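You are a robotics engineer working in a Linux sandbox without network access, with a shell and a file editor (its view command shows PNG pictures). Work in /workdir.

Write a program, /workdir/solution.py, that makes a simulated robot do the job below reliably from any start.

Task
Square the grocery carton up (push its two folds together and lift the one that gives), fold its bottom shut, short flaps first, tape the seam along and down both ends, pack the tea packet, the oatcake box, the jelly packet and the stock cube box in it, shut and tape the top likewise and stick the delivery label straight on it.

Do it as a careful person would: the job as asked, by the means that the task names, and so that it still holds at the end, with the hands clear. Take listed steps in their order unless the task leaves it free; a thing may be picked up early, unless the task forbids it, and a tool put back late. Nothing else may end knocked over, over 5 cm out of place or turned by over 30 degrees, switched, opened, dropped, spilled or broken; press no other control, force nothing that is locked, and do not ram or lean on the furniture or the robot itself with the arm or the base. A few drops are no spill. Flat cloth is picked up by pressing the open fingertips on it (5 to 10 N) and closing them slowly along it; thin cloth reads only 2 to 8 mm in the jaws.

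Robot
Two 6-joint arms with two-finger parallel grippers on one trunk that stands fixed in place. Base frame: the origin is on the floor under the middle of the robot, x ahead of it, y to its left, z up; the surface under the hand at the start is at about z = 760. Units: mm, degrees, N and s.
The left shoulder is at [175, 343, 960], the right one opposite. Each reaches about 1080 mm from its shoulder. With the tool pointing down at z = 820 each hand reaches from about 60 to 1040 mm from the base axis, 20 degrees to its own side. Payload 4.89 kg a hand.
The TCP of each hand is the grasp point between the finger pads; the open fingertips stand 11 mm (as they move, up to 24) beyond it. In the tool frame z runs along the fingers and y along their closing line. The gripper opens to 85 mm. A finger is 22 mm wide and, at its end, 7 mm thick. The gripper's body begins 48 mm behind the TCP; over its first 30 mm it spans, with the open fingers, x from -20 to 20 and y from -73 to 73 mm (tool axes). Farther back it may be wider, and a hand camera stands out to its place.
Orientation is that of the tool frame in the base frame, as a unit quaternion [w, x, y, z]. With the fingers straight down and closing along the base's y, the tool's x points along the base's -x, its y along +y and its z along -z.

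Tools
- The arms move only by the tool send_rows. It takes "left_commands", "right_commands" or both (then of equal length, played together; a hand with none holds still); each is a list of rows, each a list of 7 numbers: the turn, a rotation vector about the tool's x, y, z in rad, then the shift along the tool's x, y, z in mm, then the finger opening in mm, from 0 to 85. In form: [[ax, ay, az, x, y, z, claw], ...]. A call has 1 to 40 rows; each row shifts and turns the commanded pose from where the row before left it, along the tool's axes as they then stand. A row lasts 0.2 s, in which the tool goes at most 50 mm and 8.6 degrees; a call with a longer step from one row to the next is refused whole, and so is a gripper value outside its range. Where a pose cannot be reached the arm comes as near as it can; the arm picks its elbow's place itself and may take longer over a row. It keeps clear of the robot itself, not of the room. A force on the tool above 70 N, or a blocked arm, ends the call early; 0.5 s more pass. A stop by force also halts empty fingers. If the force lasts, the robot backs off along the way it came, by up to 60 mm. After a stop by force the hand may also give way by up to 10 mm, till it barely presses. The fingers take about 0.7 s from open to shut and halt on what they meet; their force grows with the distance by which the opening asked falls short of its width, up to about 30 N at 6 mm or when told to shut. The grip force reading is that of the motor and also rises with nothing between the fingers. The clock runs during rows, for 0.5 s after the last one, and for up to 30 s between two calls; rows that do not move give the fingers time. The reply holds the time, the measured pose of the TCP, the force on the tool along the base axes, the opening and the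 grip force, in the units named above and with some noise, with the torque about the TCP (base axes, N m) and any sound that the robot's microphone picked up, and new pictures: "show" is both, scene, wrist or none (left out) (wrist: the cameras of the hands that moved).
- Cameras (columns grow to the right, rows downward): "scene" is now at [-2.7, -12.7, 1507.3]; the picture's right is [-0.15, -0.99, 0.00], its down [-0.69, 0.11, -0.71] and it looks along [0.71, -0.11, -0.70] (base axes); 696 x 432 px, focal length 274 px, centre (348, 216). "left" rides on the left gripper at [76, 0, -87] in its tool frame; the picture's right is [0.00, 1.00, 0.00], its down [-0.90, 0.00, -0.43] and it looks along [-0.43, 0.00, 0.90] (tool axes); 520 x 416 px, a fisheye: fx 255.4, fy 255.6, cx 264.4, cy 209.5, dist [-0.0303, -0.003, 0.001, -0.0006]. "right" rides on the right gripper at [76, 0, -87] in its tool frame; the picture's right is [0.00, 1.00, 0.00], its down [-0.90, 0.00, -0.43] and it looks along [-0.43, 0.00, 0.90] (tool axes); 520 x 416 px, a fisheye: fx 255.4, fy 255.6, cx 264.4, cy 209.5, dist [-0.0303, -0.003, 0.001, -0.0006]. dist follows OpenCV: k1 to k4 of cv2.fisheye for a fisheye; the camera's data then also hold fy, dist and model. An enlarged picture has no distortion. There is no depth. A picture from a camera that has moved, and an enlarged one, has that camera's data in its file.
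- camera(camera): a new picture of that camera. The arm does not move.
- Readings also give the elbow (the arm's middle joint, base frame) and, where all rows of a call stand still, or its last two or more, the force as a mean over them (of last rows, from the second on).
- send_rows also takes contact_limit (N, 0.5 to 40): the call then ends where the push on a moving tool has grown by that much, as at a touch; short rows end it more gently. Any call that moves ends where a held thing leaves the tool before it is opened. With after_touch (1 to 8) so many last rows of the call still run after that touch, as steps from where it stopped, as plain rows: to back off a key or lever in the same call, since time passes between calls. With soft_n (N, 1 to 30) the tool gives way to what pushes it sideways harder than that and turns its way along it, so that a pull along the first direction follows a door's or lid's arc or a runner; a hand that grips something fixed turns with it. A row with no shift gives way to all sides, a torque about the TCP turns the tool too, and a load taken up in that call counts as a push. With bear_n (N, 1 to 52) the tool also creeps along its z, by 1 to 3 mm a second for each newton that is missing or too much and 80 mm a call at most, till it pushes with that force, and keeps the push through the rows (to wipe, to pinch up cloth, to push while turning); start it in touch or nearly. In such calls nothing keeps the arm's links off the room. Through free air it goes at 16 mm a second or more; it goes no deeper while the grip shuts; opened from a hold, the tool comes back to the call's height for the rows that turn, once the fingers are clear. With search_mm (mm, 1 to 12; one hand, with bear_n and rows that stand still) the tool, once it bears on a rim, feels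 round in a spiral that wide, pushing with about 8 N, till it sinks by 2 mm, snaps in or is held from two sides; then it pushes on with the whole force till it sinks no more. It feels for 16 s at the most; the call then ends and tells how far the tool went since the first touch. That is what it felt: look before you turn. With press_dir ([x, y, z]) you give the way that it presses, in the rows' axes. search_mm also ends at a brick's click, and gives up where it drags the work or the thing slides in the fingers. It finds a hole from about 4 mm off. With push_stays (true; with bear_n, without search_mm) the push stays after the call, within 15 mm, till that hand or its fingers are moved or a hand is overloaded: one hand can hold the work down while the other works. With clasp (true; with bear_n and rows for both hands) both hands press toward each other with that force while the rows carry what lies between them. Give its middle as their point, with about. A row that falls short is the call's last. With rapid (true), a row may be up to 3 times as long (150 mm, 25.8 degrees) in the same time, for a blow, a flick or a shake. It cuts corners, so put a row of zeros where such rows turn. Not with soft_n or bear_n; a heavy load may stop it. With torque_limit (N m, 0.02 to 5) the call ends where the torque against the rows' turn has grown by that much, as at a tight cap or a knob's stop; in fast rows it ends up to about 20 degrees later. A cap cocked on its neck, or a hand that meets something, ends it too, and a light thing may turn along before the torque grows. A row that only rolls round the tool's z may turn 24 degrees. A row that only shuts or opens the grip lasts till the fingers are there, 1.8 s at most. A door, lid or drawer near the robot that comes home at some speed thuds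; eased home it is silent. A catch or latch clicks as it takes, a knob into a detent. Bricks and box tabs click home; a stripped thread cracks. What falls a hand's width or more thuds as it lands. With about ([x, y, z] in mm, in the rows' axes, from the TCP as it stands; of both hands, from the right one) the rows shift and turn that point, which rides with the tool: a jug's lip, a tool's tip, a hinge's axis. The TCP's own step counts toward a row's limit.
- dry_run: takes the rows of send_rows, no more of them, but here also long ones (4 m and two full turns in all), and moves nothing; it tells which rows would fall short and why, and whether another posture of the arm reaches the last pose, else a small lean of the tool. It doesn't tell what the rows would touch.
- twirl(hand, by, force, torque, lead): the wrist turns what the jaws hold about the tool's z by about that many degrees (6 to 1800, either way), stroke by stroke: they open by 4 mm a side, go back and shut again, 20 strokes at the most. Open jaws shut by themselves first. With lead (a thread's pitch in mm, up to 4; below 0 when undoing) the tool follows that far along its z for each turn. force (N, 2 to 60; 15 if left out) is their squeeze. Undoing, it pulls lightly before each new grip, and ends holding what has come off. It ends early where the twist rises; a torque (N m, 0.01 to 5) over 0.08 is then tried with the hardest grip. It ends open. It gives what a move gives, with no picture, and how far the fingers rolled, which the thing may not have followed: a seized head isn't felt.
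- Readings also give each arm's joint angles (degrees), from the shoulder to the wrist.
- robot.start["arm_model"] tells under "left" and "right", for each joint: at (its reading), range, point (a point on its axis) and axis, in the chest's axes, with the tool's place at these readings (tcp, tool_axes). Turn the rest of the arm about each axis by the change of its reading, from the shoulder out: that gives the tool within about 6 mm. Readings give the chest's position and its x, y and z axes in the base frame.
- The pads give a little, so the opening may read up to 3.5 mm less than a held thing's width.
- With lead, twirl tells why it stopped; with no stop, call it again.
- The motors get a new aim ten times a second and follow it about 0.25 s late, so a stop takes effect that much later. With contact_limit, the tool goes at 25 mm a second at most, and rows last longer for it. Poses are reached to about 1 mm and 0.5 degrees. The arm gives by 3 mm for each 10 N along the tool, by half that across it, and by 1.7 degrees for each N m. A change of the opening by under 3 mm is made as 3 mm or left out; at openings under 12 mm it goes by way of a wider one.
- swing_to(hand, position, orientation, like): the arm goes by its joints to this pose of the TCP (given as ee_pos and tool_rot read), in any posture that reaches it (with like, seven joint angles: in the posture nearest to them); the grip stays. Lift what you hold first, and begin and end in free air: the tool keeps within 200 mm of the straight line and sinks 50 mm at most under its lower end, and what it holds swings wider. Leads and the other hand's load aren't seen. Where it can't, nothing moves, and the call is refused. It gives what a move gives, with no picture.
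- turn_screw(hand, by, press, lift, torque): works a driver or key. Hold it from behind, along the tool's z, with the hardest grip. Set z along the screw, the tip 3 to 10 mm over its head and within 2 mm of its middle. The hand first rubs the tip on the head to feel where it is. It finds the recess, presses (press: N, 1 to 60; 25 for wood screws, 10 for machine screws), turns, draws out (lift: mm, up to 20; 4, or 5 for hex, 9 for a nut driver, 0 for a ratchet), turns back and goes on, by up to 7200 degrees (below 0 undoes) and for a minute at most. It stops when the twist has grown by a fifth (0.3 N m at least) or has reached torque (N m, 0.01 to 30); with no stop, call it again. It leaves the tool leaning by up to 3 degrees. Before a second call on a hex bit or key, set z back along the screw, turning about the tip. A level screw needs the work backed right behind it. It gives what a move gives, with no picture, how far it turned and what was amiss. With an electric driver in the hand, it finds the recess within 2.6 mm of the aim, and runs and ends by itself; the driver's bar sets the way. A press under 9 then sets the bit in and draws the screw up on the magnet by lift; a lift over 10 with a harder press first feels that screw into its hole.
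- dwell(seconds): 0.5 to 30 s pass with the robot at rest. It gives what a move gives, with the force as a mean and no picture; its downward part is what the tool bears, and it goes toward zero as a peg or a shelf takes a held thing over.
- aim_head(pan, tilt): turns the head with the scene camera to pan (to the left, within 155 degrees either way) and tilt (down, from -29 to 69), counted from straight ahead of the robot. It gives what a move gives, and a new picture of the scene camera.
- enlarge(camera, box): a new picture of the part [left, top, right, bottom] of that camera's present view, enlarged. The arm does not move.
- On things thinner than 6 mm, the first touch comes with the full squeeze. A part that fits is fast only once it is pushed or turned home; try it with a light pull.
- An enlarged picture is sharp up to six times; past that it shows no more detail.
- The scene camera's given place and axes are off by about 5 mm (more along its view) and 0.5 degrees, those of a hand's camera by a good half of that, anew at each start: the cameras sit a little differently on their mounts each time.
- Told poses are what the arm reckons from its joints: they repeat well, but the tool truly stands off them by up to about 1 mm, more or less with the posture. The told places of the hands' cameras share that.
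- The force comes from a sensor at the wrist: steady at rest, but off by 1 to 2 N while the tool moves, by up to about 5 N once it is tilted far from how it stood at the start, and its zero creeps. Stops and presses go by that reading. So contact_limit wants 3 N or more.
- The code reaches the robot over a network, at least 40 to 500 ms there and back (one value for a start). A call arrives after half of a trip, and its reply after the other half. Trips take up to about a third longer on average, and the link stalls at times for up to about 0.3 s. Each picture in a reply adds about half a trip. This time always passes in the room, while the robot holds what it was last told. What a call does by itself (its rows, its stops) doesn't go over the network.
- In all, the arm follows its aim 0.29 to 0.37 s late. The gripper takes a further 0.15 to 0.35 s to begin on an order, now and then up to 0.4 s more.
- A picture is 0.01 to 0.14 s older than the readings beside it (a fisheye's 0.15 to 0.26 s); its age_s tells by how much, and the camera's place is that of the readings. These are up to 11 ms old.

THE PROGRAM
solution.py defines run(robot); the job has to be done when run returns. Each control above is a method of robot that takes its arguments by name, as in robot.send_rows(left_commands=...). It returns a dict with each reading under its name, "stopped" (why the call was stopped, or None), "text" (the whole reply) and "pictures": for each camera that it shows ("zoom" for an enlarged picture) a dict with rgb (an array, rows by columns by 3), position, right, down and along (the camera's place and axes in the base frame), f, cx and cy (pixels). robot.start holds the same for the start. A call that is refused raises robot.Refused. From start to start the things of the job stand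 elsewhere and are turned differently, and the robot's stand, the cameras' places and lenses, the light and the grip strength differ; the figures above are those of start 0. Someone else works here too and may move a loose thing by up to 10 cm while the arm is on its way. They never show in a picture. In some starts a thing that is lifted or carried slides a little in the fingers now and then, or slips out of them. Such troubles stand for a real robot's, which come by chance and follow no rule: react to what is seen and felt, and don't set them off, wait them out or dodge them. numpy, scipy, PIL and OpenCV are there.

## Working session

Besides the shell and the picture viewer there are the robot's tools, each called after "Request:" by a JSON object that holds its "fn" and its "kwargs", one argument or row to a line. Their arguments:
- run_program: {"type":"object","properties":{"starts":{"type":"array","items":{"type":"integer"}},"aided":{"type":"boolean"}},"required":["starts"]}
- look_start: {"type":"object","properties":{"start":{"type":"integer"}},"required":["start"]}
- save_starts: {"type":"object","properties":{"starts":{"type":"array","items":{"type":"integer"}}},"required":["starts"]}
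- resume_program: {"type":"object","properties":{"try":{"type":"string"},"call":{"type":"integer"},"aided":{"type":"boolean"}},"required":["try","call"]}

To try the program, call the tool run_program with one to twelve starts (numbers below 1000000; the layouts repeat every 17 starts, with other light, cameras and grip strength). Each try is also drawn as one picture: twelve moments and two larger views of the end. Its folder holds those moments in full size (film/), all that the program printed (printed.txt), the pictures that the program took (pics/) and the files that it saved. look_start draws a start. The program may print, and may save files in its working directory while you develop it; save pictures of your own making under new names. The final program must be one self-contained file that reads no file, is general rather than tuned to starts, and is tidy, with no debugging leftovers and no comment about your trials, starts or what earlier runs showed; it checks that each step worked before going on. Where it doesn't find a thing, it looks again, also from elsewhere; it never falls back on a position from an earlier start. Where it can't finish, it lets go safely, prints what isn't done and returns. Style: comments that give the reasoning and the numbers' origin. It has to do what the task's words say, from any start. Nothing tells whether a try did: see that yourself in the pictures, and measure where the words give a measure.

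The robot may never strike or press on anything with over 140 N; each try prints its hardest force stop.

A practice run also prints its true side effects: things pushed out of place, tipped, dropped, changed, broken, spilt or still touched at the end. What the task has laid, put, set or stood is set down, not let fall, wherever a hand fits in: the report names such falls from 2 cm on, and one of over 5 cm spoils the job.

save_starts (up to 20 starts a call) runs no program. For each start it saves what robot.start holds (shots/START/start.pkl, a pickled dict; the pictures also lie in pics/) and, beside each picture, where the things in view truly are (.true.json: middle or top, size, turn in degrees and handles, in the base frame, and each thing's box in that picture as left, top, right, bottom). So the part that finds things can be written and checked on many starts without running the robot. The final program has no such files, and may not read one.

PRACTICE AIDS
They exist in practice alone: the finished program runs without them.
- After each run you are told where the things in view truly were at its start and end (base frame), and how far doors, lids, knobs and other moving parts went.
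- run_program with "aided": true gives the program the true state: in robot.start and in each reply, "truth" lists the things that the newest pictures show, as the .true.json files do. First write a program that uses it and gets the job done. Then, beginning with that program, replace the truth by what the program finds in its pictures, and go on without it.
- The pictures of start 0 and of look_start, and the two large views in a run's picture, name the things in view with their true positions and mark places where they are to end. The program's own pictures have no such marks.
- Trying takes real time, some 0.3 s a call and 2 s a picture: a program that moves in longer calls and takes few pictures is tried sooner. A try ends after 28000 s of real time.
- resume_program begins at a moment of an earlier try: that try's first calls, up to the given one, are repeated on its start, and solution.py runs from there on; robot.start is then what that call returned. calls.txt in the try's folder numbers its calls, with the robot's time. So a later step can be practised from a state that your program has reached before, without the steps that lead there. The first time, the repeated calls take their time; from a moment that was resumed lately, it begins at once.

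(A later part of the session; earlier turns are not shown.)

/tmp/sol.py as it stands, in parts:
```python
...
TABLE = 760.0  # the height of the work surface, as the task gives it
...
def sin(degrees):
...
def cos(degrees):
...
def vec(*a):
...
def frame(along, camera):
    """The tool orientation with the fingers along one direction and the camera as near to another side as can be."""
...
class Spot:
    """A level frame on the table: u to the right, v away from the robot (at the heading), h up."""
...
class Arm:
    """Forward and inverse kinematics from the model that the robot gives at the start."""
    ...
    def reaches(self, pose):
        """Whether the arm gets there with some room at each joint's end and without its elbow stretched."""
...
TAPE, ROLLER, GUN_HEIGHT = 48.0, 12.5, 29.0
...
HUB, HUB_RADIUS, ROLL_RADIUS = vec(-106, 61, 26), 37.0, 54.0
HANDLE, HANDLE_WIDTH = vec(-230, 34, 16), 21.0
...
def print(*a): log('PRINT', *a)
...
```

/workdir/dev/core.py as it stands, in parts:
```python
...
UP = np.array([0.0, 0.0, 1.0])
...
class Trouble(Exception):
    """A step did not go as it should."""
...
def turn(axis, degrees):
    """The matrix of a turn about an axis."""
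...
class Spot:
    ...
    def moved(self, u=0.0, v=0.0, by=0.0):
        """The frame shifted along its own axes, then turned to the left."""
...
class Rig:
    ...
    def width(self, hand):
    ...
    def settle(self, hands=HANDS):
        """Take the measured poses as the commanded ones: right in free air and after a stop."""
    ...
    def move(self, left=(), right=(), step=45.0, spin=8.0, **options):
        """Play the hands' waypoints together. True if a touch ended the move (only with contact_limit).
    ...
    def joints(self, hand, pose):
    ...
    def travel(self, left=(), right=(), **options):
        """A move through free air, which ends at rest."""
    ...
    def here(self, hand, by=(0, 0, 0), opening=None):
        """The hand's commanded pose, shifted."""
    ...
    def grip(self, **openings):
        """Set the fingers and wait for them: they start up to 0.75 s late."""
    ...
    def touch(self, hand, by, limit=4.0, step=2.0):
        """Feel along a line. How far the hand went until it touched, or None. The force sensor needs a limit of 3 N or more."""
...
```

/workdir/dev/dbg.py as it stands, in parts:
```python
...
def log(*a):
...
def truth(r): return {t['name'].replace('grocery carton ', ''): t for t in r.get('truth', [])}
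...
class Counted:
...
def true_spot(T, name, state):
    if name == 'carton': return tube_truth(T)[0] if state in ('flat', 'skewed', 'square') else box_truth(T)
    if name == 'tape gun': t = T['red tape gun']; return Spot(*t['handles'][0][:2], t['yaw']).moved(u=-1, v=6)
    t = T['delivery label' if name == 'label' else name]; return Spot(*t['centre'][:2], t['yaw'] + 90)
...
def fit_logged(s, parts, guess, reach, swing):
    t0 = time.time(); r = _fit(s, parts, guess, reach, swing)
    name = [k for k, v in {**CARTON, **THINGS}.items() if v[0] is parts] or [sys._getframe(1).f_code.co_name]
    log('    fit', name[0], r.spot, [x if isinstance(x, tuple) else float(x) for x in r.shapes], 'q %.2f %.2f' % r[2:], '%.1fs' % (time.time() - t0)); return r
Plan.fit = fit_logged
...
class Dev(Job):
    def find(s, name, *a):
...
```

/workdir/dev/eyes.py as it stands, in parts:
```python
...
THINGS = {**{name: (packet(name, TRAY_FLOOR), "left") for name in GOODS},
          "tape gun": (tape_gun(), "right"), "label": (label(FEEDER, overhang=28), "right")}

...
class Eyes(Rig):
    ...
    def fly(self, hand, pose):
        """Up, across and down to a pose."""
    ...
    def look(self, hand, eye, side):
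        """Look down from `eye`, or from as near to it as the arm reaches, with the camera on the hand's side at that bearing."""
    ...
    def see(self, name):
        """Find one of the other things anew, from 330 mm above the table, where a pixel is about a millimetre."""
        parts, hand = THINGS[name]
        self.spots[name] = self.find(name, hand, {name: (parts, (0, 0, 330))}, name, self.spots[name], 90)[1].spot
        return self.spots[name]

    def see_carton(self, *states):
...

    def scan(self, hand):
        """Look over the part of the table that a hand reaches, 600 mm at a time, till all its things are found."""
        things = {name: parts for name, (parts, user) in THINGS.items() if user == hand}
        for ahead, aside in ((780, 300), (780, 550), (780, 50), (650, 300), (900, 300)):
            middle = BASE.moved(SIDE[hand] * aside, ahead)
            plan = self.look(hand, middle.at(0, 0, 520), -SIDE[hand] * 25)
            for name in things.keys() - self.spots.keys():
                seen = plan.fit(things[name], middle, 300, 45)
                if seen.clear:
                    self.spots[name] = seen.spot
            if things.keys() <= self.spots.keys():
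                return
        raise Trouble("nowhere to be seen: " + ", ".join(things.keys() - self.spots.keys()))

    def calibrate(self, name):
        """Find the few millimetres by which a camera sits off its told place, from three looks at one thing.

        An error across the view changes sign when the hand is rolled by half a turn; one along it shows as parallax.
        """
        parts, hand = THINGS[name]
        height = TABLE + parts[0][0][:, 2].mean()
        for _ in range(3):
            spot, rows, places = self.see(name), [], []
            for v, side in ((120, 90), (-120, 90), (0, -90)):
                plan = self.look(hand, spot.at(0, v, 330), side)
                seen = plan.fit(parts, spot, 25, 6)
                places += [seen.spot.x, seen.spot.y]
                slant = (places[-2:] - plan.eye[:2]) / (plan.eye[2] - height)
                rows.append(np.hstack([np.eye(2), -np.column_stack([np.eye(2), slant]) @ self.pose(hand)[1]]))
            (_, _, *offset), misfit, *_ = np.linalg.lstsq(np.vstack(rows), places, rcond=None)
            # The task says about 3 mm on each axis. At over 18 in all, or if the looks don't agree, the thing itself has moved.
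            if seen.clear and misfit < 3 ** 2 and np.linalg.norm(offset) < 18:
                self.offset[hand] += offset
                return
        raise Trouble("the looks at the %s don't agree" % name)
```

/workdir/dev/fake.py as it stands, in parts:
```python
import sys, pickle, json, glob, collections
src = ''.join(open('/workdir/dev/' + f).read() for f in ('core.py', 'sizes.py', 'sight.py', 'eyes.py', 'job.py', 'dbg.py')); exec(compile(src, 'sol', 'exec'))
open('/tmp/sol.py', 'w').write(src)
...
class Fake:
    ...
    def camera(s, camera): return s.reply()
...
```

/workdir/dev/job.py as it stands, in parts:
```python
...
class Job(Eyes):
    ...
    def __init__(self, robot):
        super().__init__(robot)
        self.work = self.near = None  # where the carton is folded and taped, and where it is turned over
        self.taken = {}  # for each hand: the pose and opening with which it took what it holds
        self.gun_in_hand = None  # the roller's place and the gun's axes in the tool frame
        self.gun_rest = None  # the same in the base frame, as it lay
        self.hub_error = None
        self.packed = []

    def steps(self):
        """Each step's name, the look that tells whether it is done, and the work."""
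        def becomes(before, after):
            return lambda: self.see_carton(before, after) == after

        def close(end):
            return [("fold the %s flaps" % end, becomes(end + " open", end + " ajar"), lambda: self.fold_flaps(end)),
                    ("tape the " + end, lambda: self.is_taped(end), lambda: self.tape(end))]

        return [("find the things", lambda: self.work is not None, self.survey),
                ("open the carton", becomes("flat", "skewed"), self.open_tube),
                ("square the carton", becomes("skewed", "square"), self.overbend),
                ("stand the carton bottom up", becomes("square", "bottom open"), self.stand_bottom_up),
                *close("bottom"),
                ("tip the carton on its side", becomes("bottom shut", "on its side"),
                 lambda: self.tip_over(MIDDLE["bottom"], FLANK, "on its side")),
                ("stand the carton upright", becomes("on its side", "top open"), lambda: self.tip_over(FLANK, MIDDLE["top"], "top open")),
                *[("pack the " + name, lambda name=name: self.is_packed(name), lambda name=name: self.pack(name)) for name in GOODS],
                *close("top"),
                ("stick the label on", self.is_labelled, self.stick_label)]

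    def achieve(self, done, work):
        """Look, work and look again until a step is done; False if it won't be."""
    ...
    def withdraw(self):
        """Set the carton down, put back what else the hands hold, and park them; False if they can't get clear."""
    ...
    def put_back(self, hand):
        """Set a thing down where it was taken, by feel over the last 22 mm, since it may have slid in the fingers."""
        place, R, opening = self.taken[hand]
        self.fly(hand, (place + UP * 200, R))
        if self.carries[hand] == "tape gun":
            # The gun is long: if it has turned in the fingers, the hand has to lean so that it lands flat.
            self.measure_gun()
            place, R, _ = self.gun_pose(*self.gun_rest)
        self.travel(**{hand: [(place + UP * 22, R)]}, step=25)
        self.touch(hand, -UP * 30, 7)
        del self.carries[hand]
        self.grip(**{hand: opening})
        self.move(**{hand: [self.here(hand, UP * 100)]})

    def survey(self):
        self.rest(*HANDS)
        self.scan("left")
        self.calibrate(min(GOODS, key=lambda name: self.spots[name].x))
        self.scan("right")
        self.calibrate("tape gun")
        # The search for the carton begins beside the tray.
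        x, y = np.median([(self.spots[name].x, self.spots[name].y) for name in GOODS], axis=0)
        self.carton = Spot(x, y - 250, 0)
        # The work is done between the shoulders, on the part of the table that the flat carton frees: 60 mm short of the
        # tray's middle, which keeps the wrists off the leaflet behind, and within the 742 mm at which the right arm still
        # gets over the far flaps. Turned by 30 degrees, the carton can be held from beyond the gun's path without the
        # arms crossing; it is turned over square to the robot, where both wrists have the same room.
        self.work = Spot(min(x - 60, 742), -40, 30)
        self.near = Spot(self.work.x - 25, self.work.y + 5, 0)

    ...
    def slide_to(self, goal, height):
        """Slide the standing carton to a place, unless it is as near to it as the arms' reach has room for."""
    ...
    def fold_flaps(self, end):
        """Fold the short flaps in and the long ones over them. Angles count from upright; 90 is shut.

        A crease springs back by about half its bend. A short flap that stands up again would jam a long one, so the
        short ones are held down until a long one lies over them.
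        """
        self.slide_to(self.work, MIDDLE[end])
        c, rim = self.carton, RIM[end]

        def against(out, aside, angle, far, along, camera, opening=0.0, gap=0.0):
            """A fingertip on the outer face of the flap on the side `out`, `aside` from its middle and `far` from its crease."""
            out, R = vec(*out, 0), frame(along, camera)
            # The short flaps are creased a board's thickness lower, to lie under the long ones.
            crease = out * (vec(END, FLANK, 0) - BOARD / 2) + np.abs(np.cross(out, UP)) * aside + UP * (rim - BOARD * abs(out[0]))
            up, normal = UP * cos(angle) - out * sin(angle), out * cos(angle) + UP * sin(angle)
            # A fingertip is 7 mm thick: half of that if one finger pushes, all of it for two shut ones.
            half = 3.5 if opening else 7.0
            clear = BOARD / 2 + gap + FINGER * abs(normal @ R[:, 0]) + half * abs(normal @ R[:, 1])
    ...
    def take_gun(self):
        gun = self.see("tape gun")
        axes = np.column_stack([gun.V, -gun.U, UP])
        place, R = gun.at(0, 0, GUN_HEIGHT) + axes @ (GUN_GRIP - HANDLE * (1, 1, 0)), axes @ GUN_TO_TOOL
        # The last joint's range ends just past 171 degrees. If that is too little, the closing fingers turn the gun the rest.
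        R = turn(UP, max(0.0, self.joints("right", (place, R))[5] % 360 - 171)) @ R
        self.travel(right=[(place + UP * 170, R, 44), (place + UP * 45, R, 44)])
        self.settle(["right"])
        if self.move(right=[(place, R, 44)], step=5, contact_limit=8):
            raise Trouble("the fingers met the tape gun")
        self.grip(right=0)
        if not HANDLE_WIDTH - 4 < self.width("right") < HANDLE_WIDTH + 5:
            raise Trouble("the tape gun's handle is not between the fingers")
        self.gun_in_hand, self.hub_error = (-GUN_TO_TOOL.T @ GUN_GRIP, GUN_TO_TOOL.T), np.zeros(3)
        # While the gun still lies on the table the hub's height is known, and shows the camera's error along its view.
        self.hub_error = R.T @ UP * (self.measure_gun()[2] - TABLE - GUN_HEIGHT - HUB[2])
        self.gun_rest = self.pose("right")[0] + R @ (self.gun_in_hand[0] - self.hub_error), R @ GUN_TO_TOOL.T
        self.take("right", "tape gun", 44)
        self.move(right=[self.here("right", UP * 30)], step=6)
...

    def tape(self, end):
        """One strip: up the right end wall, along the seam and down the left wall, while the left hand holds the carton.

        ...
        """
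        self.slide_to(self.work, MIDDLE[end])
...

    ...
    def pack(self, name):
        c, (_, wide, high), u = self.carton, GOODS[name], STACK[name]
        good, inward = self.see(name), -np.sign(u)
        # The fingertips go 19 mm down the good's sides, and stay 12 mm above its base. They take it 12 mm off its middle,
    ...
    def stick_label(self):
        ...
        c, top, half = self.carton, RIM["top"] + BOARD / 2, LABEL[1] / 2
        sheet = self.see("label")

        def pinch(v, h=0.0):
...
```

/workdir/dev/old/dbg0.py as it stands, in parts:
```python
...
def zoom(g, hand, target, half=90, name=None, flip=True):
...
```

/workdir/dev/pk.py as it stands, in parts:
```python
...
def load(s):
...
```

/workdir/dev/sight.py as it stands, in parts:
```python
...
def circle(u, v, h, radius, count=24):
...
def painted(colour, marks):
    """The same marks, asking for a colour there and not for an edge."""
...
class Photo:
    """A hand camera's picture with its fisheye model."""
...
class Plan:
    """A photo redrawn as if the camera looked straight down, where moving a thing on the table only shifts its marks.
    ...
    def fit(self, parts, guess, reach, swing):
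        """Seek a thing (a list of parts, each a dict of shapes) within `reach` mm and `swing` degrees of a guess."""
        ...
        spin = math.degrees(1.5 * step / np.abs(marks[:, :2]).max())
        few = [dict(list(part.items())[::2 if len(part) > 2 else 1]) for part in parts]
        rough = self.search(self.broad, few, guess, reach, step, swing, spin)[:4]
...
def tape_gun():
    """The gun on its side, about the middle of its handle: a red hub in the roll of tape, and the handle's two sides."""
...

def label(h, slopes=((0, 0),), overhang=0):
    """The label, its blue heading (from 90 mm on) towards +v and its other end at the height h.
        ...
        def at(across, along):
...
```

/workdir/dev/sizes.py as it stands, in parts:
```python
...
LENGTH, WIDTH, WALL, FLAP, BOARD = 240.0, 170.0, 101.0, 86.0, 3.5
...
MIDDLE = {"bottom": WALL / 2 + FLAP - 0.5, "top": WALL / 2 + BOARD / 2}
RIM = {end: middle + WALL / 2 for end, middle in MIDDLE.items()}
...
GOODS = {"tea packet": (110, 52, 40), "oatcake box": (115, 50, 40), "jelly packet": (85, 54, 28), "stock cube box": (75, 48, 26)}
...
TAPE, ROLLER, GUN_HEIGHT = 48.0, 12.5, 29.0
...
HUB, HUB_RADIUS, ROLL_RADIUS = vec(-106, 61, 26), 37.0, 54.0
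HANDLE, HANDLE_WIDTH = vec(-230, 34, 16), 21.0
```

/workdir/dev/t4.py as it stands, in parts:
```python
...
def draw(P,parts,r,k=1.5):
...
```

View /tmp/m.png

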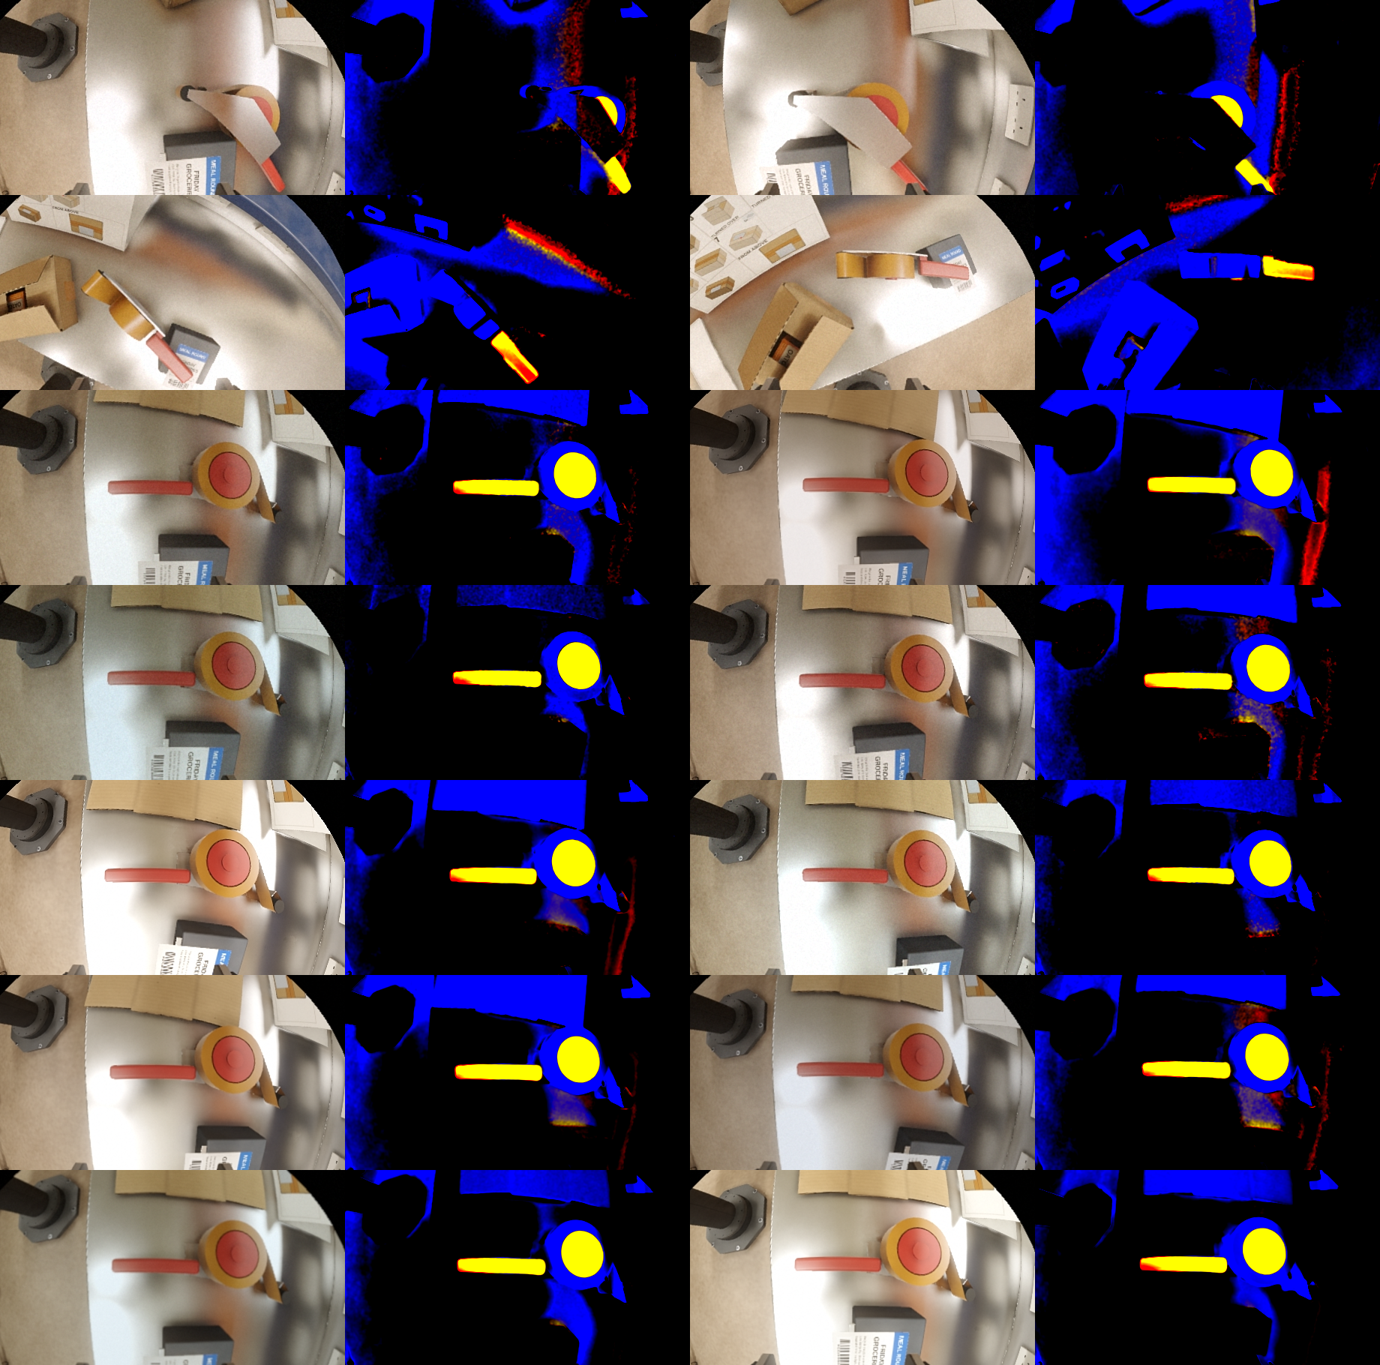

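```bash
cd /workdir/dev; cat > t18.py <<'E'
from t7 import *
S=pickle.load(open('/workdir/shots/5004/start.pkl','rb')); A=Arm(S,'right')
for y in (-330,-550,-100):
  for h in (30,200,280,370,450,560):
    line='y %d h %d:'%(y,h)
    for pitch in (0,20,30,60,90):
        R=frame((sin(pitch),0,-cos(pitch)),(-cos(pitch),0,-sin(pitch)))
        ok=[x for x in range(500,1250,20) if A.reaches((vec(x,y,TABLE+h),R))]
        line+='  p%d %s'%(pitch,(min(ok),max(ok)) if ok else None)
    print(line)
E
python3 t18.py
```

```text
y -330 h 30:  p0 (500, 940)  p20 (500, 1020)  p30 (500, 1060)  p60 (520, 1100)  p90 (740, 1040)
y -330 h 200:  p0 (500, 920)  p20 (500, 1000)  p30 (500, 1040)  p60 (500, 1120)  p90 (640, 1080)
y -330 h 280:  p0 (500, 880)  p20 (500, 980)  p30 (500, 1020)  p60 (500, 1100)  p90 (540, 1100)
y -330 h 370:  p0 (500, 840)  p20 (500, 940)  p30 (500, 1000)  p60 (500, 1080)  p90 (500, 1100)
y -330 h 450:  p0 (500, 780)  p20 (500, 900)  p30 (500, 940)  p60 (500, 1060)  p90 (500, 1080)
y -330 h 560:  p0 (500, 680)  p20 (500, 800)  p30 (500, 860)  p60 (500, 1000)  p90 (500, 1060)
y -550 h 30:  p0 (500, 940)  p20 (500, 1020)  p30 (500, 1060)  p60 (500, 1100)  p90 (720, 1040)
y -550 h 200:  p0 (500, 920)  p20 (500, 1000)  p30 (500, 1040)  p60 (500, 1100)  p90 (620, 1080)
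y -550 h 280:  p0 (500, 880)  p20 (500, 980)  p30 (500, 1020)  p60 (500, 1100)  p90 (520, 1100)
y -550 h 370:  p0 (500, 840)  p20 (500, 940)  p30 (500, 980)  p60 (500, 1080)  p90 (500, 1080)
y -550 h 450:  p0 (500, 780)  p20 (500, 900)  p30 (500, 940)  p60 (500, 1060)  p90 (500, 1080)
y -550 h 560:  p0 (500, 680)  p20 (500, 800)  p30 (500, 860)  p60 (500, 1000)  p90 (500, 1040)
y -100 h 30:  p0 (500, 900)  p20 (500, 980)  p30 (500, 1000)  p60 (500, 1040)  p90 (600, 980)
y -100 h 200:  p0 (500, 860)  p20 (500, 960)  p30 (500, 980)  p60 (500, 1060)  p90 (500, 1020)
y -100 h 280:  p0 (500, 820)  p20 (500, 920)  p30 (500, 960)  p60 (500, 1040)  p90 (500, 1040)
y -100 h 370:  p0 (500, 780)  p20 (500, 880)  p30 (500, 940)  p60 (500, 1020)  p90 (500, 1040)
y -100 h 450:  p0 (500, 720)  p20 (500, 840)  p30 (500, 880)  p60 (500, 1000)  p90 (500, 1020)
y -100 h 560:  p0 (500, 600)  p20 (500, 740)  p30 (500, 800)  p60 (500, 940)  p90 (500, 980)
```

```bash
cd /workdir/dev; cat > t19.py <<'E'
from t7 import *
import json
from PIL import Image
HANDLE_END=-294.0
def fallen_gun():
    u, v, h = HUB[1] - HANDLE[1], HUB[0] - HANDLE_END, GUN_HEIGHT + HANDLE[2]
    def bar(half):
        return np.vstack([line((-half, 0, h), (half, 0, h), 6), *[line((k, 4, h), (k, 90, h), 16) for k in (-half, half)],
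                          painted("red", line((0, 6, h), (0, 90, h), 12))])
    def roll(side):
        rim, ring = (circle(side*u, v, h+10, r, 48) for r in (ROLL_RADIUS, 46))
        k=np.argsort(-side*rim[:,0])[:12]
        return np.vstack([rim[k], painted("tape", ring[k])])
    edge=np.vstack([*[line((k,v-45,h+20),(k,v+25,h+20),6) for k in (-24,24)], painted("tape", line((0,v-45,h+20),(0,v+25,h+20)))])
    return [{w: bar(w / 2) for w in (22, 28, 34, 40)}, {"hub up": roll(-1), "plate up": roll(1), "on edge": edge}]
def frompng(f):
    j=json.load(open(f[:-4]+'.json')); j['rgb']=np.array(Image.open(f).convert('RGB')); return Photo(j,np.zeros(3))
if __name__=='__main__':
    P=[frompng('/workdir/runs/050_start5004/pics/%s_right.png'%n) for n in (470,476,482)]+[frompng('/workdir/runs/054_start5004/pics/%s_right.png'%n) for n in (465,472)]
    for run in sorted(glob.glob('/workdir/runs/04[89]*'))[:20:5]:
        for f in sorted(glob.glob(run+'/pic_*.pkl')):
            d=pickle.load(open(f,'rb'))
            if 'scan' in d['who'] and d['pic']['position'][1]<-200: P.append(Photo(d['pic'],np.zeros(3))); break
    ims=[]; parts=fallen_gun()
    for p in P:
        pl=Plan(p); t0=time.time(); r=pl.fit(parts,Spot(780,-300,0),300,180); print(r.spot,r.shapes,'%.2f %.2f'%r[2:],'%.1fs'%(time.time()-t0)); ims.append(draw(pl,parts,r,1.2))
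    Image.fromarray(np.vstack([np.hstack(ims[i:i+3]) for i in range(0,9,3)])).save('/tmp/m.png')
E
python3 t19.py
```

```text
(891.2, -393.9, 136.8 deg) [22, 'hub up'] 0.27 0.65 5.7s
(889.2, -395.0, 136.8 deg) [22, 'plate up'] 0.26 0.67 5.5s
(817.1, -443.0, -41.2 deg) [34, 'on edge'] 0.26 0.76 4.8s
(707.9, -470.3, 67.3 deg) [40, 'on edge'] 0.57 1.00 1.7s
(713.5, -498.3, 68.2 deg) [40, 'on edge'] 0.54 1.00 1.8s
(606.9, -336.4, -1.6 deg) [22, 'hub up'] 0.81 1.00 1.2s
(609.3, -342.2, -1.4 deg) [22, 'hub up'] 0.82 1.00 0.9s
(604.2, -339.8, -1.4 deg) [22, 'hub up'] 0.80 1.00 1.5s
(678.7, -410.0, -1.6 deg) [22, 'hub up'] 0.76 1.00 1.6s
```

View /tmp/m.png

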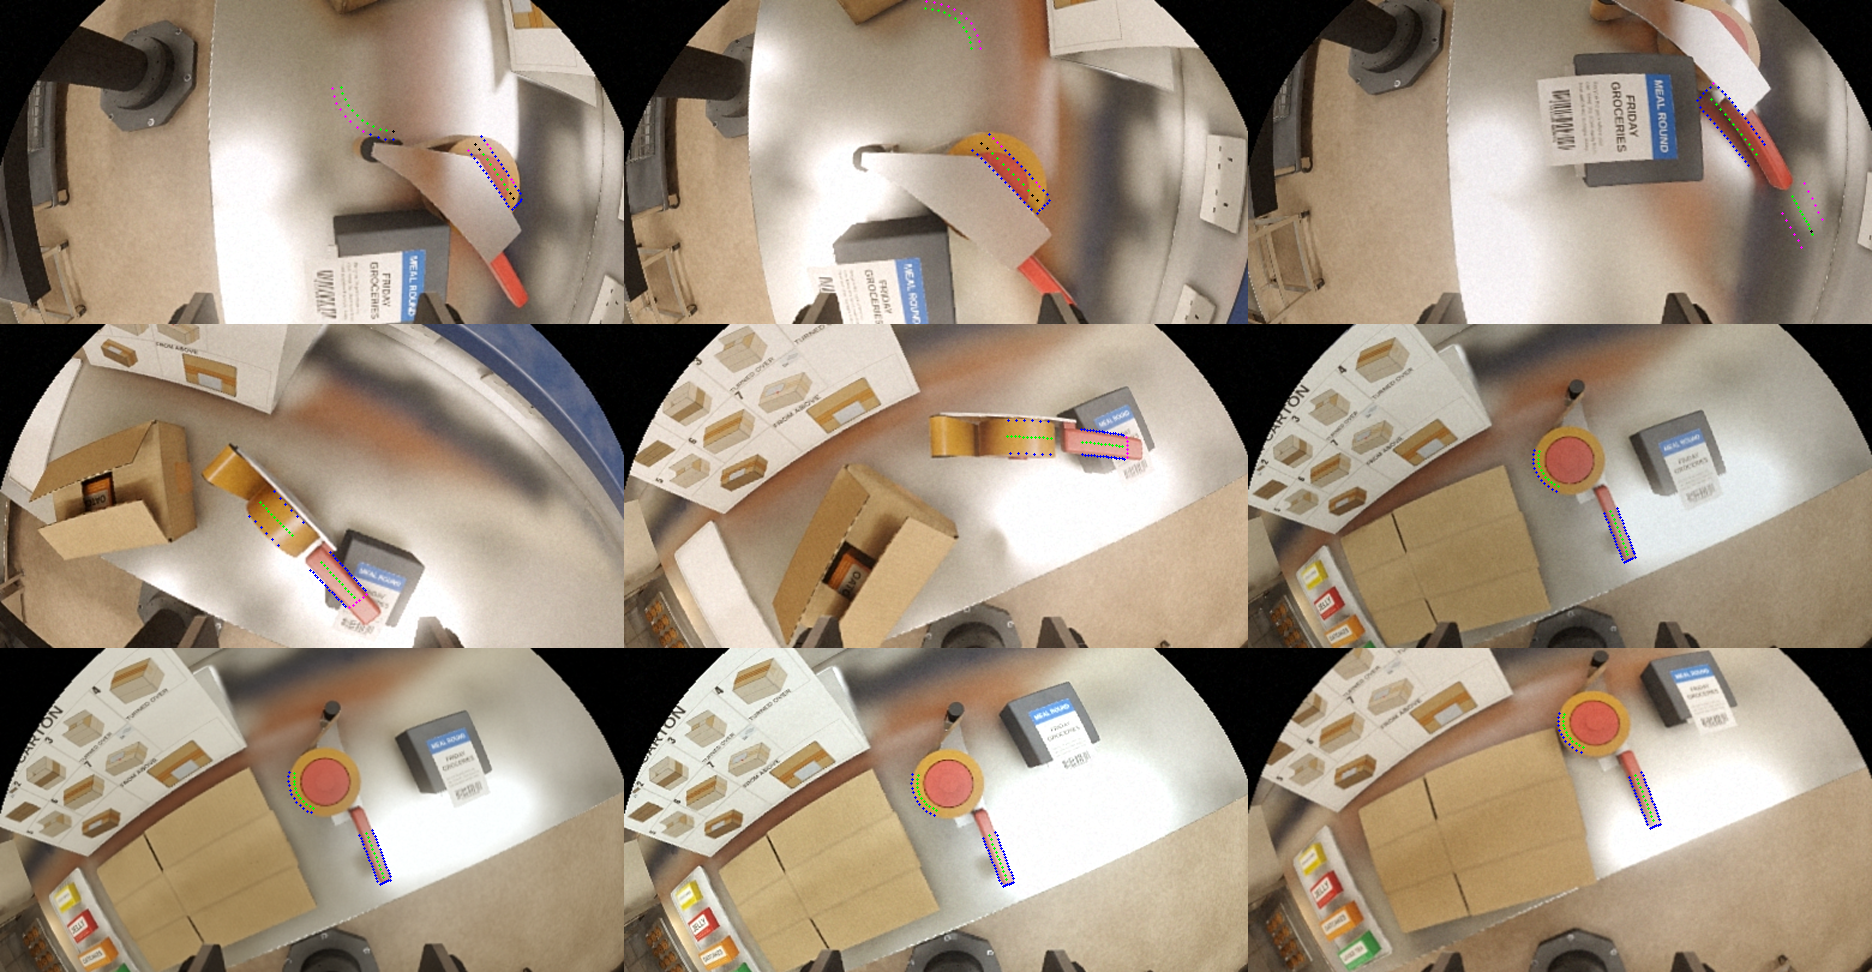

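```bash
cd /workdir/dev; python3 - <<'E'
import re
def sub(f,a,b,n=1):
    s=open(f).read(); assert s.count(a)==n,(f,a,s.count(a)); open(f,'w').write(s.replace(a,b))
sub('sizes.py','HANDLE, HANDLE_WIDTH = vec(-230, 34, 16), 21.0','HANDLE, HANDLE_WIDTH, HANDLE_END = vec(-230, 34, 16), 21.0, -294.0')
where=[f for f in ('sight.py','eyes.py','sizes.py') if 'def label(h, slopes' in open(f).read()][0]
sub(where,'def label(h, slopes','''def fallen_gun():
    """The gun however it has come to rest, about the free end of its handle: that bar, its end, and the roll beyond it.

    The handle may lean on something and so look larger, hence its width and the place of its end are left open.
    """
    u, v, h = HUB[1] - HANDLE[1], HUB[0] - HANDLE_END, GUN_HEIGHT + HANDLE[2]

    def bar(half):
        return np.vstack([*[line((k, 15, h), (k, 90, h), 16) for k in (-half, half)], painted("red", line((0, 15, h), (0, 90, h)))])

    def end(k):
        return np.vstack([line((-8, k, h), (8, k, h), 6), painted("red", line((-6, k + 5, h), (6, k + 5, h), 4))])

    def roll(side):
        """The quarter that is farthest from the handle's line, which the gun's steel plate doesn't hide from either side."""
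        rim, ring = (np.roll(circle(side * u, v, h + 10, r, 48), 6 if side > 0 else 30, 0)[:12] for r in (ROLL_RADIUS, 46))
        return np.vstack([rim, painted("tape", ring)])

    band = [line((k, v - 45, h + 20), (k, v + 25, h + 20), 12 if k == 0 else 6) for k in (-TAPE / 2, TAPE / 2, 0)]
    return [{width: bar(width / 2) for width in (22, 28, 34, 40)}, {k: end(k) for k in range(-30, 16, 3)},
            {"hub up": roll(-1), "on edge": np.vstack([*band[:2], painted("tape", band[2])]), "plate up": roll(1)}]


def label(h, slopes''')
sub('eyes.py','''          "tape gun": (tape_gun(), "right"), "label"''','''          "tape gun": (tape_gun(), "right"), "fallen gun": (fallen_gun(), "right"), "label"''')
sub('eyes.py','''        self.spots[name] = self.find(name, hand, {name: (parts, (0, 0, 330))}, name, self.spots[name], 90)[1].spot
        return self.spots[name]
''','''        _, seen = self.find(name, hand, {name: (parts, (0, 0, 330))}, name, self.spots[name], 90)
        self.spots[name] = seen.spot
        return seen
''')
sub('eyes.py','''    def scan(self, hand):
        """Look over the part of the table that a hand reaches, 600 mm at a time, till all its things are found."""
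        things = {name: parts for name, (parts, user) in THINGS.items() if user == hand}
''','''    def scan(self, hand, names, swing=45):
        """Look over the part of the table that a hand reaches, 600 mm at a time, till all these things are found."""
        missing = set(names)
''')
sub('eyes.py','''            for name in things.keys() - self.spots.keys():
                seen = plan.fit(things[name], middle, 300, 45)
                if seen.clear:
                    self.spots[name] = seen.spot
            if things.keys() <= self.spots.keys():
                return
        raise Trouble("nowhere to be seen: " + ", ".join(things.keys() - self.spots.keys()))
''','''            for name in sorted(missing):
                seen = plan.fit(THINGS[name][0], middle, 300, swing)
                if seen.clear:
                    self.spots[name] = seen.spot
                    missing.remove(name)
            if not missing:
                return
        raise Trouble("nowhere to be seen: " + ", ".join(missing))
''')
sub('eyes.py','spot, rows, places = self.see(name), [], []','spot, rows, places = self.see(name).spot, [], []')
sub('job.py','self.scan("left")','self.scan("left", GOODS)')
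sub('job.py','self.scan("right")','self.scan("right", ("tape gun", "label"))')
sub('job.py','gun = self.see("tape gun")\n','gun = self.see("tape gun").spot\n')
sub('job.py','good, inward = self.see(name), ','good, inward = self.see(name).spot, ')
sub('job.py','sheet = self.see("label")\n','sheet = self.see("label").spot\n')
sub('job.py','self.gun_rest = None  # the same in the base frame, as it lay','self.gun_rest = None  # the same in the base frame, as it lay; None again once it is back there')
sub('job.py','''        del self.carries[hand]
        self.grip(**{hand: opening})
''','''        if self.carries.pop(hand) == "tape gun":
            self.gun_rest = None
        self.grip(**{hand: opening})
''')
sub('job.py','''        return [("find the things"''','''        gun_back = ("put the tape gun back", self.gun_is_back, self.fetch_gun)
        return [("find the things"''')
sub('job.py','''                *close("bottom"),
''','''                *close("bottom"), gun_back,
''')
sub('job.py','''("stick the label on", self.is_labelled, self.stick_label)]''','''("stick the label on", self.is_labelled, self.stick_label), gun_back]''')
sub('job.py','''        self.slide_to(self.work, MIDDLE[end])
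        c, top = self.carton, RIM[end] + BOARD / 2
        self.take_gun()
''','''        if not self.achieve(self.gun_is_back, self.fetch_gun):
            raise Trouble("the fallen tape gun could not be picked up")
        self.slide_to(self.work, MIDDLE[end])
        c, top = self.carton, RIM[end] + BOARD / 2
        self.take_gun()
''')
sub('job.py','''    def tape(self, end):
''','''    def gun_is_back(self):
        """Whether the gun was put back, or else shows hub up and well within the 50 mm and 30 degrees allowed of its place."""
        rest = self.spots["tape gun"]
        if self.gun_rest and self.look("right", rest.at(0, 0, 330), 90).fit(tape_gun(), rest, 30, 15).clear:
            self.gun_rest = None
        return not self.gun_rest

    def fetch_gun(self):
        """Bring a gun that has slipped out of the fingers back to its place, hub up.

        Lifted by the end of its handle it swings down between the fingers, and can then be laid down on either side.
        """
        self.scan("right", ["fallen gun"], 180)
        gun, (_, end, lie), *_ = self.see("fallen gun")
        stub, rest = 25.0, self.spots["tape gun"].moved(v=-HANDLE[0])
        gun, radius = gun.moved(v=end + stub), -HANDLE_END - stub

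        def lay(angle, lift=0.0):
            """The handle's end on its arc about the roller's place, from upright at 0 degrees to lying at 90.

            The fingers point nearly level at first, which swings the nose over to the side away from the camera.
            """
            pitch = np.interp(angle, [45, 90], [80, 20])
            return (rest.at(0, -radius * sin(angle), GUN_HEIGHT + radius * cos(angle) + lift),
                    rest.axes @ frame((0, sin(pitch), -cos(pitch)), (0, -1, -1)))

        # So the gun turns over if the camera is on the nose's side now. Beyond 900 mm the arm reaches only with a lean.
        place, lean = gun.at(0, 0, 150), 20 if gun.x > 900 else 0
        R = frame((sin(lean), 0, -cos(lean)), gun.V if lie == "plate up" else -gun.V)
        roll = self.joints("right", (place, R))[5]
        R = turn(UP, roll - np.clip(roll, -171, 171)) @ R
        self.fly("right", (place, R, 56))
        # Down to what the handle lies on, and up again by more than the 5 mm that the fingertips advance as they close.
        self.touch("right", -UP * 140, 4, 5)
        self.move(right=[self.here("right", UP * 8)])
        self.grip(right=0)
        if not HANDLE_WIDTH - 4 < self.width("right") < 2 * HANDLE_WIDTH:
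            raise Trouble("the tape gun's handle is not between the fingers")
        self.carries["right"], self.taken["right"] = "fallen gun", (*lay(90), 56)

        # Up on an arc about the roller, so that it doesn't drag, and across with the nose above the feeder and the goods.
        arc = [self.here("right", radius * (gun.V * (1 - cos(a)) + UP * sin(a))) for a in (15, 30, 45)]
        self.move(right=arc, step=15)
        x, y, _ = arc[-1][0]
        high = frame((sin(20), 0, -cos(20)), R[:, 0]), frame((sin(20), 0, -cos(20)), -rest.V)
        self.travel(right=[*[(vec(min(x, 880), y, TABLE + 400), R) for R in high], lay(10, 60), lay(10)], step=25)
        self.move(right=[lay(a) for a in range(10, 81, 5)], step=15)
        self.touch("right", -UP * 70, 5, 3)
        # The handle is half as thick again as it is wide. On edge, the gun balances up to 24 degrees: tip it by 45, away from the feeder.
        if self.width("right") > 1.25 * HANDLE_WIDTH:
            p, R, _ = self.here("right", UP * 20)
            self.move(right=[(p, R), (p, turn(rest.V, -45) @ R)], step=5, spin=4)
        del self.carries["right"]
        self.grip(right=56)
        self.move(right=[self.here("right", -self.aim["right"][1][:, 2] * 100)], step=15)

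    def tape(self, end):
''')
sub('dbg.py',"    if name == 'tape gun': t","    if name == 'fallen gun': t = T['red tape gun']; return Spot(*t['handles'][0][:2], t['yaw']).moved(u=-1, v=-58)\n    if name == 'tape gun': t")
sub('dbg.py',"[x if isinstance(x, tuple) else float(x) for x in r.shapes]","[x if isinstance(x, (tuple, str)) else float(x) for x in r.shapes]")
E
cat > x5.py <<'E'


def gun_state(g, c, what):
    r = c.enlarge(camera='scene', box=[330, 60, 560, 250]); t = truth(r).get('red tape gun') or {}
    log('   ', what, 'gun', t.get('centre'), 'yaw', t.get('yaw'), 'tilt', t.get('tilt'), 'handle', t.get('handles'), 'feeder', truth(r).get('label feeder', {}).get('centre'))
def prepare(robot, n):
    c = Counted(robot); s = pickle.load(open('/workdir/shots/5004/start.pkl', 'rb'))
    c.start = {**s, **robot.start}; c.n = n
    g = Dev(c); c.job = g; g.settle()
    g.spots['tape gun'] = Spot(670, -349, 4); g.gun_rest = (1, 1)
    g.offset['right'] = np.zeros(3)
    return g, c
def recover(g, c):
    try: log('RECOVERED', g.achieve(g.gun_is_back, g.fetch_gun))
    except Exception:
        import traceback; log(traceback.format_exc(limit=-4))
    g.withdraw(); gun_state(g, c, 'end')
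E
cat > /tmp/r.py <<'E'
def run(robot):
    g, c = prepare(robot, 417); c.peek = lambda who: 'fetch_gun' in who; c.box = (310, 40, 560, 250)
    recover(g, c)
E
./mk.sh core.py sizes.py sight.py eyes.py job.py dbg.py x5.py /tmp/r.py; tail -1 ../runs/054_start5004/calls.txt; sed -i 's/^def fallen_gun/def fallen_gun0/' t19.py; python3 t19.py
```

```text
417 1194.5 s enlarge
(887.1, -389.4, 138.5 deg) [22, 15, 'hub up'] 0.23 0.76 8.9s
(884.0, -390.8, 137.0 deg) [22, 15, 'plate up'] 0.27 0.79 8.7s
(938.6, -539.5, 132.5 deg) [34, 9, 'plate up'] 0.71 0.88 8.5s
(693.5, -452.1, 45.6 deg) [40, 3, 'hub up'] 0.52 0.96 2.5s
(718.4, -514.4, 86.1 deg) [40, -18, 'plate up'] 0.43 1.00 2.7s
(604.5, -335.8, -1.8 deg) [22, 3, 'hub up'] 0.82 1.00 2.0s
(607.0, -342.2, -1.3 deg) [22, 3, 'hub up'] 0.83 1.00 2.1s
(603.7, -339.3, -1.6 deg) [22, 0, 'hub up'] 0.81 1.00 2.3s
(678.7, -410.0, -1.6 deg) [22, 0, 'hub up'] 0.78 0.93 2.1s
```

```bash
cd /workdir/dev; sed -i 's/if len(part) > 2 else 1/if len(part) > 3 else 1/' sight.py; python3 t19.py; ./mk.sh core.py sizes.py sight.py eyes.py job.py dbg.py x5.py /tmp/r.py
```

```text
(887.1, -389.4, 138.5 deg) [22, 15, 'hub up'] 0.23 0.76 10.1s
(884.0, -390.8, 137.0 deg) [22, 15, 'plate up'] 0.27 0.79 10.4s
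(938.6, -539.5, 132.5 deg) [34, 9, 'plate up'] 0.71 0.88 9.0s
(701.0, -485.8, 67.1 deg) [40, -3, 'on edge'] 0.67 1.00 2.8s
(710.9, -504.7, 68.0 deg) [40, -27, 'on edge'] 0.77 1.00 2.6s
(604.5, -335.8, -1.8 deg) [22, 3, 'hub up'] 0.82 1.00 2.2s
(607.0, -342.2, -1.3 deg) [22, 3, 'hub up'] 0.83 1.00 2.1s
(603.7, -339.3, -1.6 deg) [22, 0, 'hub up'] 0.81 1.00 2.3s
(678.7, -410.0, -1.6 deg) [22, 0, 'hub up'] 0.78 0.93 2.2s
```

Request:
{"fn": "resume_program", "kwargs": {
  "try": "054_start5004",
  "call": 417,
  "aided": true
}}

```text
start 5004: the program ran to its end; ended at 1434 s after 118 calls; force stops 0; side effects: none; picture: runs/055_start5004/film.png
truly, at the start (base frame, mm): grocery carton middle [742.0, 72.0, 762.0], turned -91.0 degrees; tea packet middle [651.0, 322.0, 784.0], turned -91.0 degrees; grocery carton inside top [698.0, 73.0, 848.0], turned -91.0 degrees; oatcake box middle [730.0, 319.0, 784.0], turned -95.0 degrees; jelly packet middle [809.0, 315.0, 778.0], turned -92.0 degrees; stock cube box middle [888.0, 311.0, 777.0], turned -96.0 degrees; delivery label middle [718.0, -482.0, 835.0], turned -85.0 degrees; grocery carton back bottom flap middle [646.0, -97.0, 772.0], turned to 0.0 degrees (shut 90.0, open 0.0); grocery tray middle [770.0, 317.0, 766.0], turned -93.0 degrees; grocery carton back wall middle [740.0, -98.0, 772.0], turned to 178.0 degrees (shut 90.0, open 0.0); grocery carton front bottom flap middle [648.0, 73.0, 762.0], turned to 0.0 degrees (shut 90.0, open 0.0); grocery carton left bottom flap middle [653.0, 108.0, 769.0], turned to 0.0 degrees (shut 90.0, open 0.0); grocery carton left wall middle [743.0, 107.0, 769.0], turned to 2.0 degrees (shut 90.0, open 0.0); grocery carton back top flap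 middle [834.0, -99.0, 772.0], turned to 0.0 degrees (shut 90.0, open 0.0); red tape gun middle [758.0, -326.0, 789.0], turned -1.0 degrees; grocery carton left top flap middle [832.0, 106.0, 769.0], turned to 0.0 degrees (shut 90.0, open 0.0)
truly, at the end (base frame, mm): grocery carton middle [785.0, 7.0, 812.0], turned -60.0 degrees; oatcake box middle [689.0, 2.0, 827.0], turned 120.0 degrees; stock cube box middle [743.0, -94.0, 808.0], turned -60.0 degrees; delivery label middle [718.0, -482.0, 835.0], turned -85.0 degrees; label feeder middle [744.0, -479.0, 797.0], turned -85.0 degrees; red tape gun middle [776.0, -327.0, 789.0], turned 3.0 degrees; grocery tray middle [770.0, 317.0, 766.0], turned -93.0 degrees; grocery carton back top flap middle [665.0, -64.0, 890.0], turned to 52.0 degrees (shut 90.0, open 0.0); grocery carton right top flap middle [749.0, -105.0, 861.0], turned to 88.1 degrees (shut 90.0, open 0.0); grocery carton back wall middle [636.0, -81.0, 812.0], turned to 91.0 degrees (shut 90.0, open 0.0); grocery carton right wall middle [771.0, -143.0, 812.0], turned to 89.0 degrees (shut 90.0, open 0.0); grocery carton left wall middle [650.0, 69.0, 812.0], turned to 89.0 degrees (shut 90.0, open 0.0)
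truly, parts that move: grocery carton back bottom flap turns from 90 (shut) to 0 (open) degrees: 0 at the start, 0 to 0 on the way, 0 at the end; grocery carton back wall turns from 90 (shut) to 0 (open) degrees: 178 at the start, 91 to 178 on the way, 91 at the end; grocery carton front bottom flap turns from 90 (shut) to 0 (open) degrees: 0 at the start, 0 to 0 on the way, 0 at the end; grocery carton left bottom flap turns from 90 (shut) to 0 (open) degrees: 0 at the start, 0 to 0 on the way, 0 at the end; grocery carton left wall turns from 90 (shut) to 0 (open) degrees: 2 at the start, 2 to 89 on the way, 89 at the end; grocery carton back top flap turns from 90 (shut) to 0 (open) degrees: 0 at the start, 0 to 52.1 on the way, 52 at the end; grocery carton left top flap turns from 90 (shut) to 0 (open) degrees: 0 at the start, 0 to 87.7 on the way, 87.7 at the end; grocery carton right wall turns from 90 (shut) to 0 (open) degrees: 89 at the start, 89 to 89 on the way, 89 at the end
```

```bash
cd /workdir; grep -v "peek\|camera \|enlarge" runs/055_start5004/log.txt | grep "fetch_gun:[0-9]* |\|fit\|PRINT\|REC\|MOVED\|touch" | grep -v "scan:\|see:" | cut -c1-135; cat > dev/zm.py <<'E'
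import sys,glob
from PIL import Image
fs=sorted(glob.glob('/workdir/runs/%s*/pics/*zoom.png'%sys.argv[1]))
if len(sys.argv)>2: fs=eval('fs[%s]'%sys.argv[2])
c=6; ims=[Image.open(f).resize((300,252)) for f in fs]
m=Image.new('RGB',(300*c,252*-(-len(ims)//c)))
for i,im in enumerate(ims): m.paste(im,((i%c)*300,(i//c)*252))
m.save('/tmp/m.png'); print(len(fs))
E
python3 dev/zm.py 055
```

```text
    fit gun_is_back (655.1, -334.4, -3.0 deg) [0.0] q 0.15 0.30 0.0s
    fit fallen gun (709.1, -499.2, 68.1 deg) [40.0, -15.0, 'on edge'] q 0.80 1.00 2.3s
    fit fallen gun (710.2, -475.9, 64.9 deg) [40.0, -15.0, 'plate up'] q 0.62 0.46 0.3s
    fit fallen gun (776.5, -501.2, 151.9 deg) [22.0, 15.0, 'hub up'] q 0.24 0.43 0.7s
    fit fallen gun (704.2, -492.2, 66.7 deg) [40.0, -21.0, 'on edge'] q 0.63 0.97 0.9s
    fit fallen gun (701.1, -501.2, 65.1 deg) [40.0, 12.0, 'on edge'] q 0.00 0.00 0.8s
    fit fallen gun (667.1, -457.8, 59.6 deg) [22.0, 12.0, 'plate up'] q 0.34 0.35 0.9s
    fit fallen gun (744.6, -486.6, 155.4 deg) [40.0, -24.0, 'hub up'] q 0.18 0.56 0.9s
PRINT Trouble: the fallen gun is nowhere to be seen
    fit gun_is_back (655.5, -350.7, 3.2 deg) [0.0] q 0.16 0.30 0.0s
    fit fallen gun (714.4, -485.7, 67.9 deg) [40.0, -30.0, 'on edge'] q 0.79 1.00 2.3s
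    fit fallen gun (697.1, -506.5, 65.0 deg) [40.0, 15.0, 'on edge'] q 0.79 0.53 0.3s
474 t1308 touch:295<fetch_gun:1320 |r 714,-471,856 e0.4,-0.7,85.7 F-0.4,-0.7,1.0 w56 stopped in row 13 (right hand): TOUCH
478 t1312 grip:290<fetch_gun:1322 |r 714,-471,864 F-0.7,-0.4,-1.0 w34
486 t1334 touch:295<fetch_gun:1334 |r 634,-352,788 e-0.9,-0.8,21.8 F1.5,0.7,-0.1 w34 stopped in row 19 (right hand): TOUCH
490 t1340 grip:290<fetch_gun:1340 |r 635,-352,807 F-0.1,3.2,-1.2 w57
    MOVED red tape gun 766.0,-353.0,825.0,68.0,90.0 -> 761.0,-303.0,787.0,27.0,176.0
    fit gun_is_back (670.3, -327.2, 2.3 deg) [0.0] q 0.17 0.41 0.0s
    fit fallen gun (622.0, -355.2, 27.5 deg) [22.0, 6.0, 'plate up'] q 0.81 1.00 2.3s
    fit fallen gun (612.3, -356.6, 27.3 deg) [22.0, 3.0, 'plate up'] q 0.84 1.00 0.3s
509 t1386 touch:295<fetch_gun:1320 |r 637,-345,780 e-0.4,-0.8,9.8 F0.4,-0.5,0.7 w56 stopped in row 28 (right hand): TOUCH
513 t1390 grip:290<fetch_gun:1322 |r 637,-345,788 F0.6,-1.5,-0.5 w22
523 t1413 touch:295<fetch_gun:1334 |r 634,-352,817 e-1.2,-0.5,51.3 F1.2,0.7,-2.2 w22 stopped in row 9 (right hand): TOUCH
525 t1415 grip:290<fetch_gun:1340 |r 634,-351,817 F0.7,0.5,-0.4 w56
    MOVED red tape gun 761.0,-303.0,787.0,27.0,176.0 -> 776.0,-327.0,789.0,3.0,0.0
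    fit gun_is_back (684.9, -348.0, 2.7 deg) [0.0] q 0.79 0.99 0.0s
RECOVERED True
46
```

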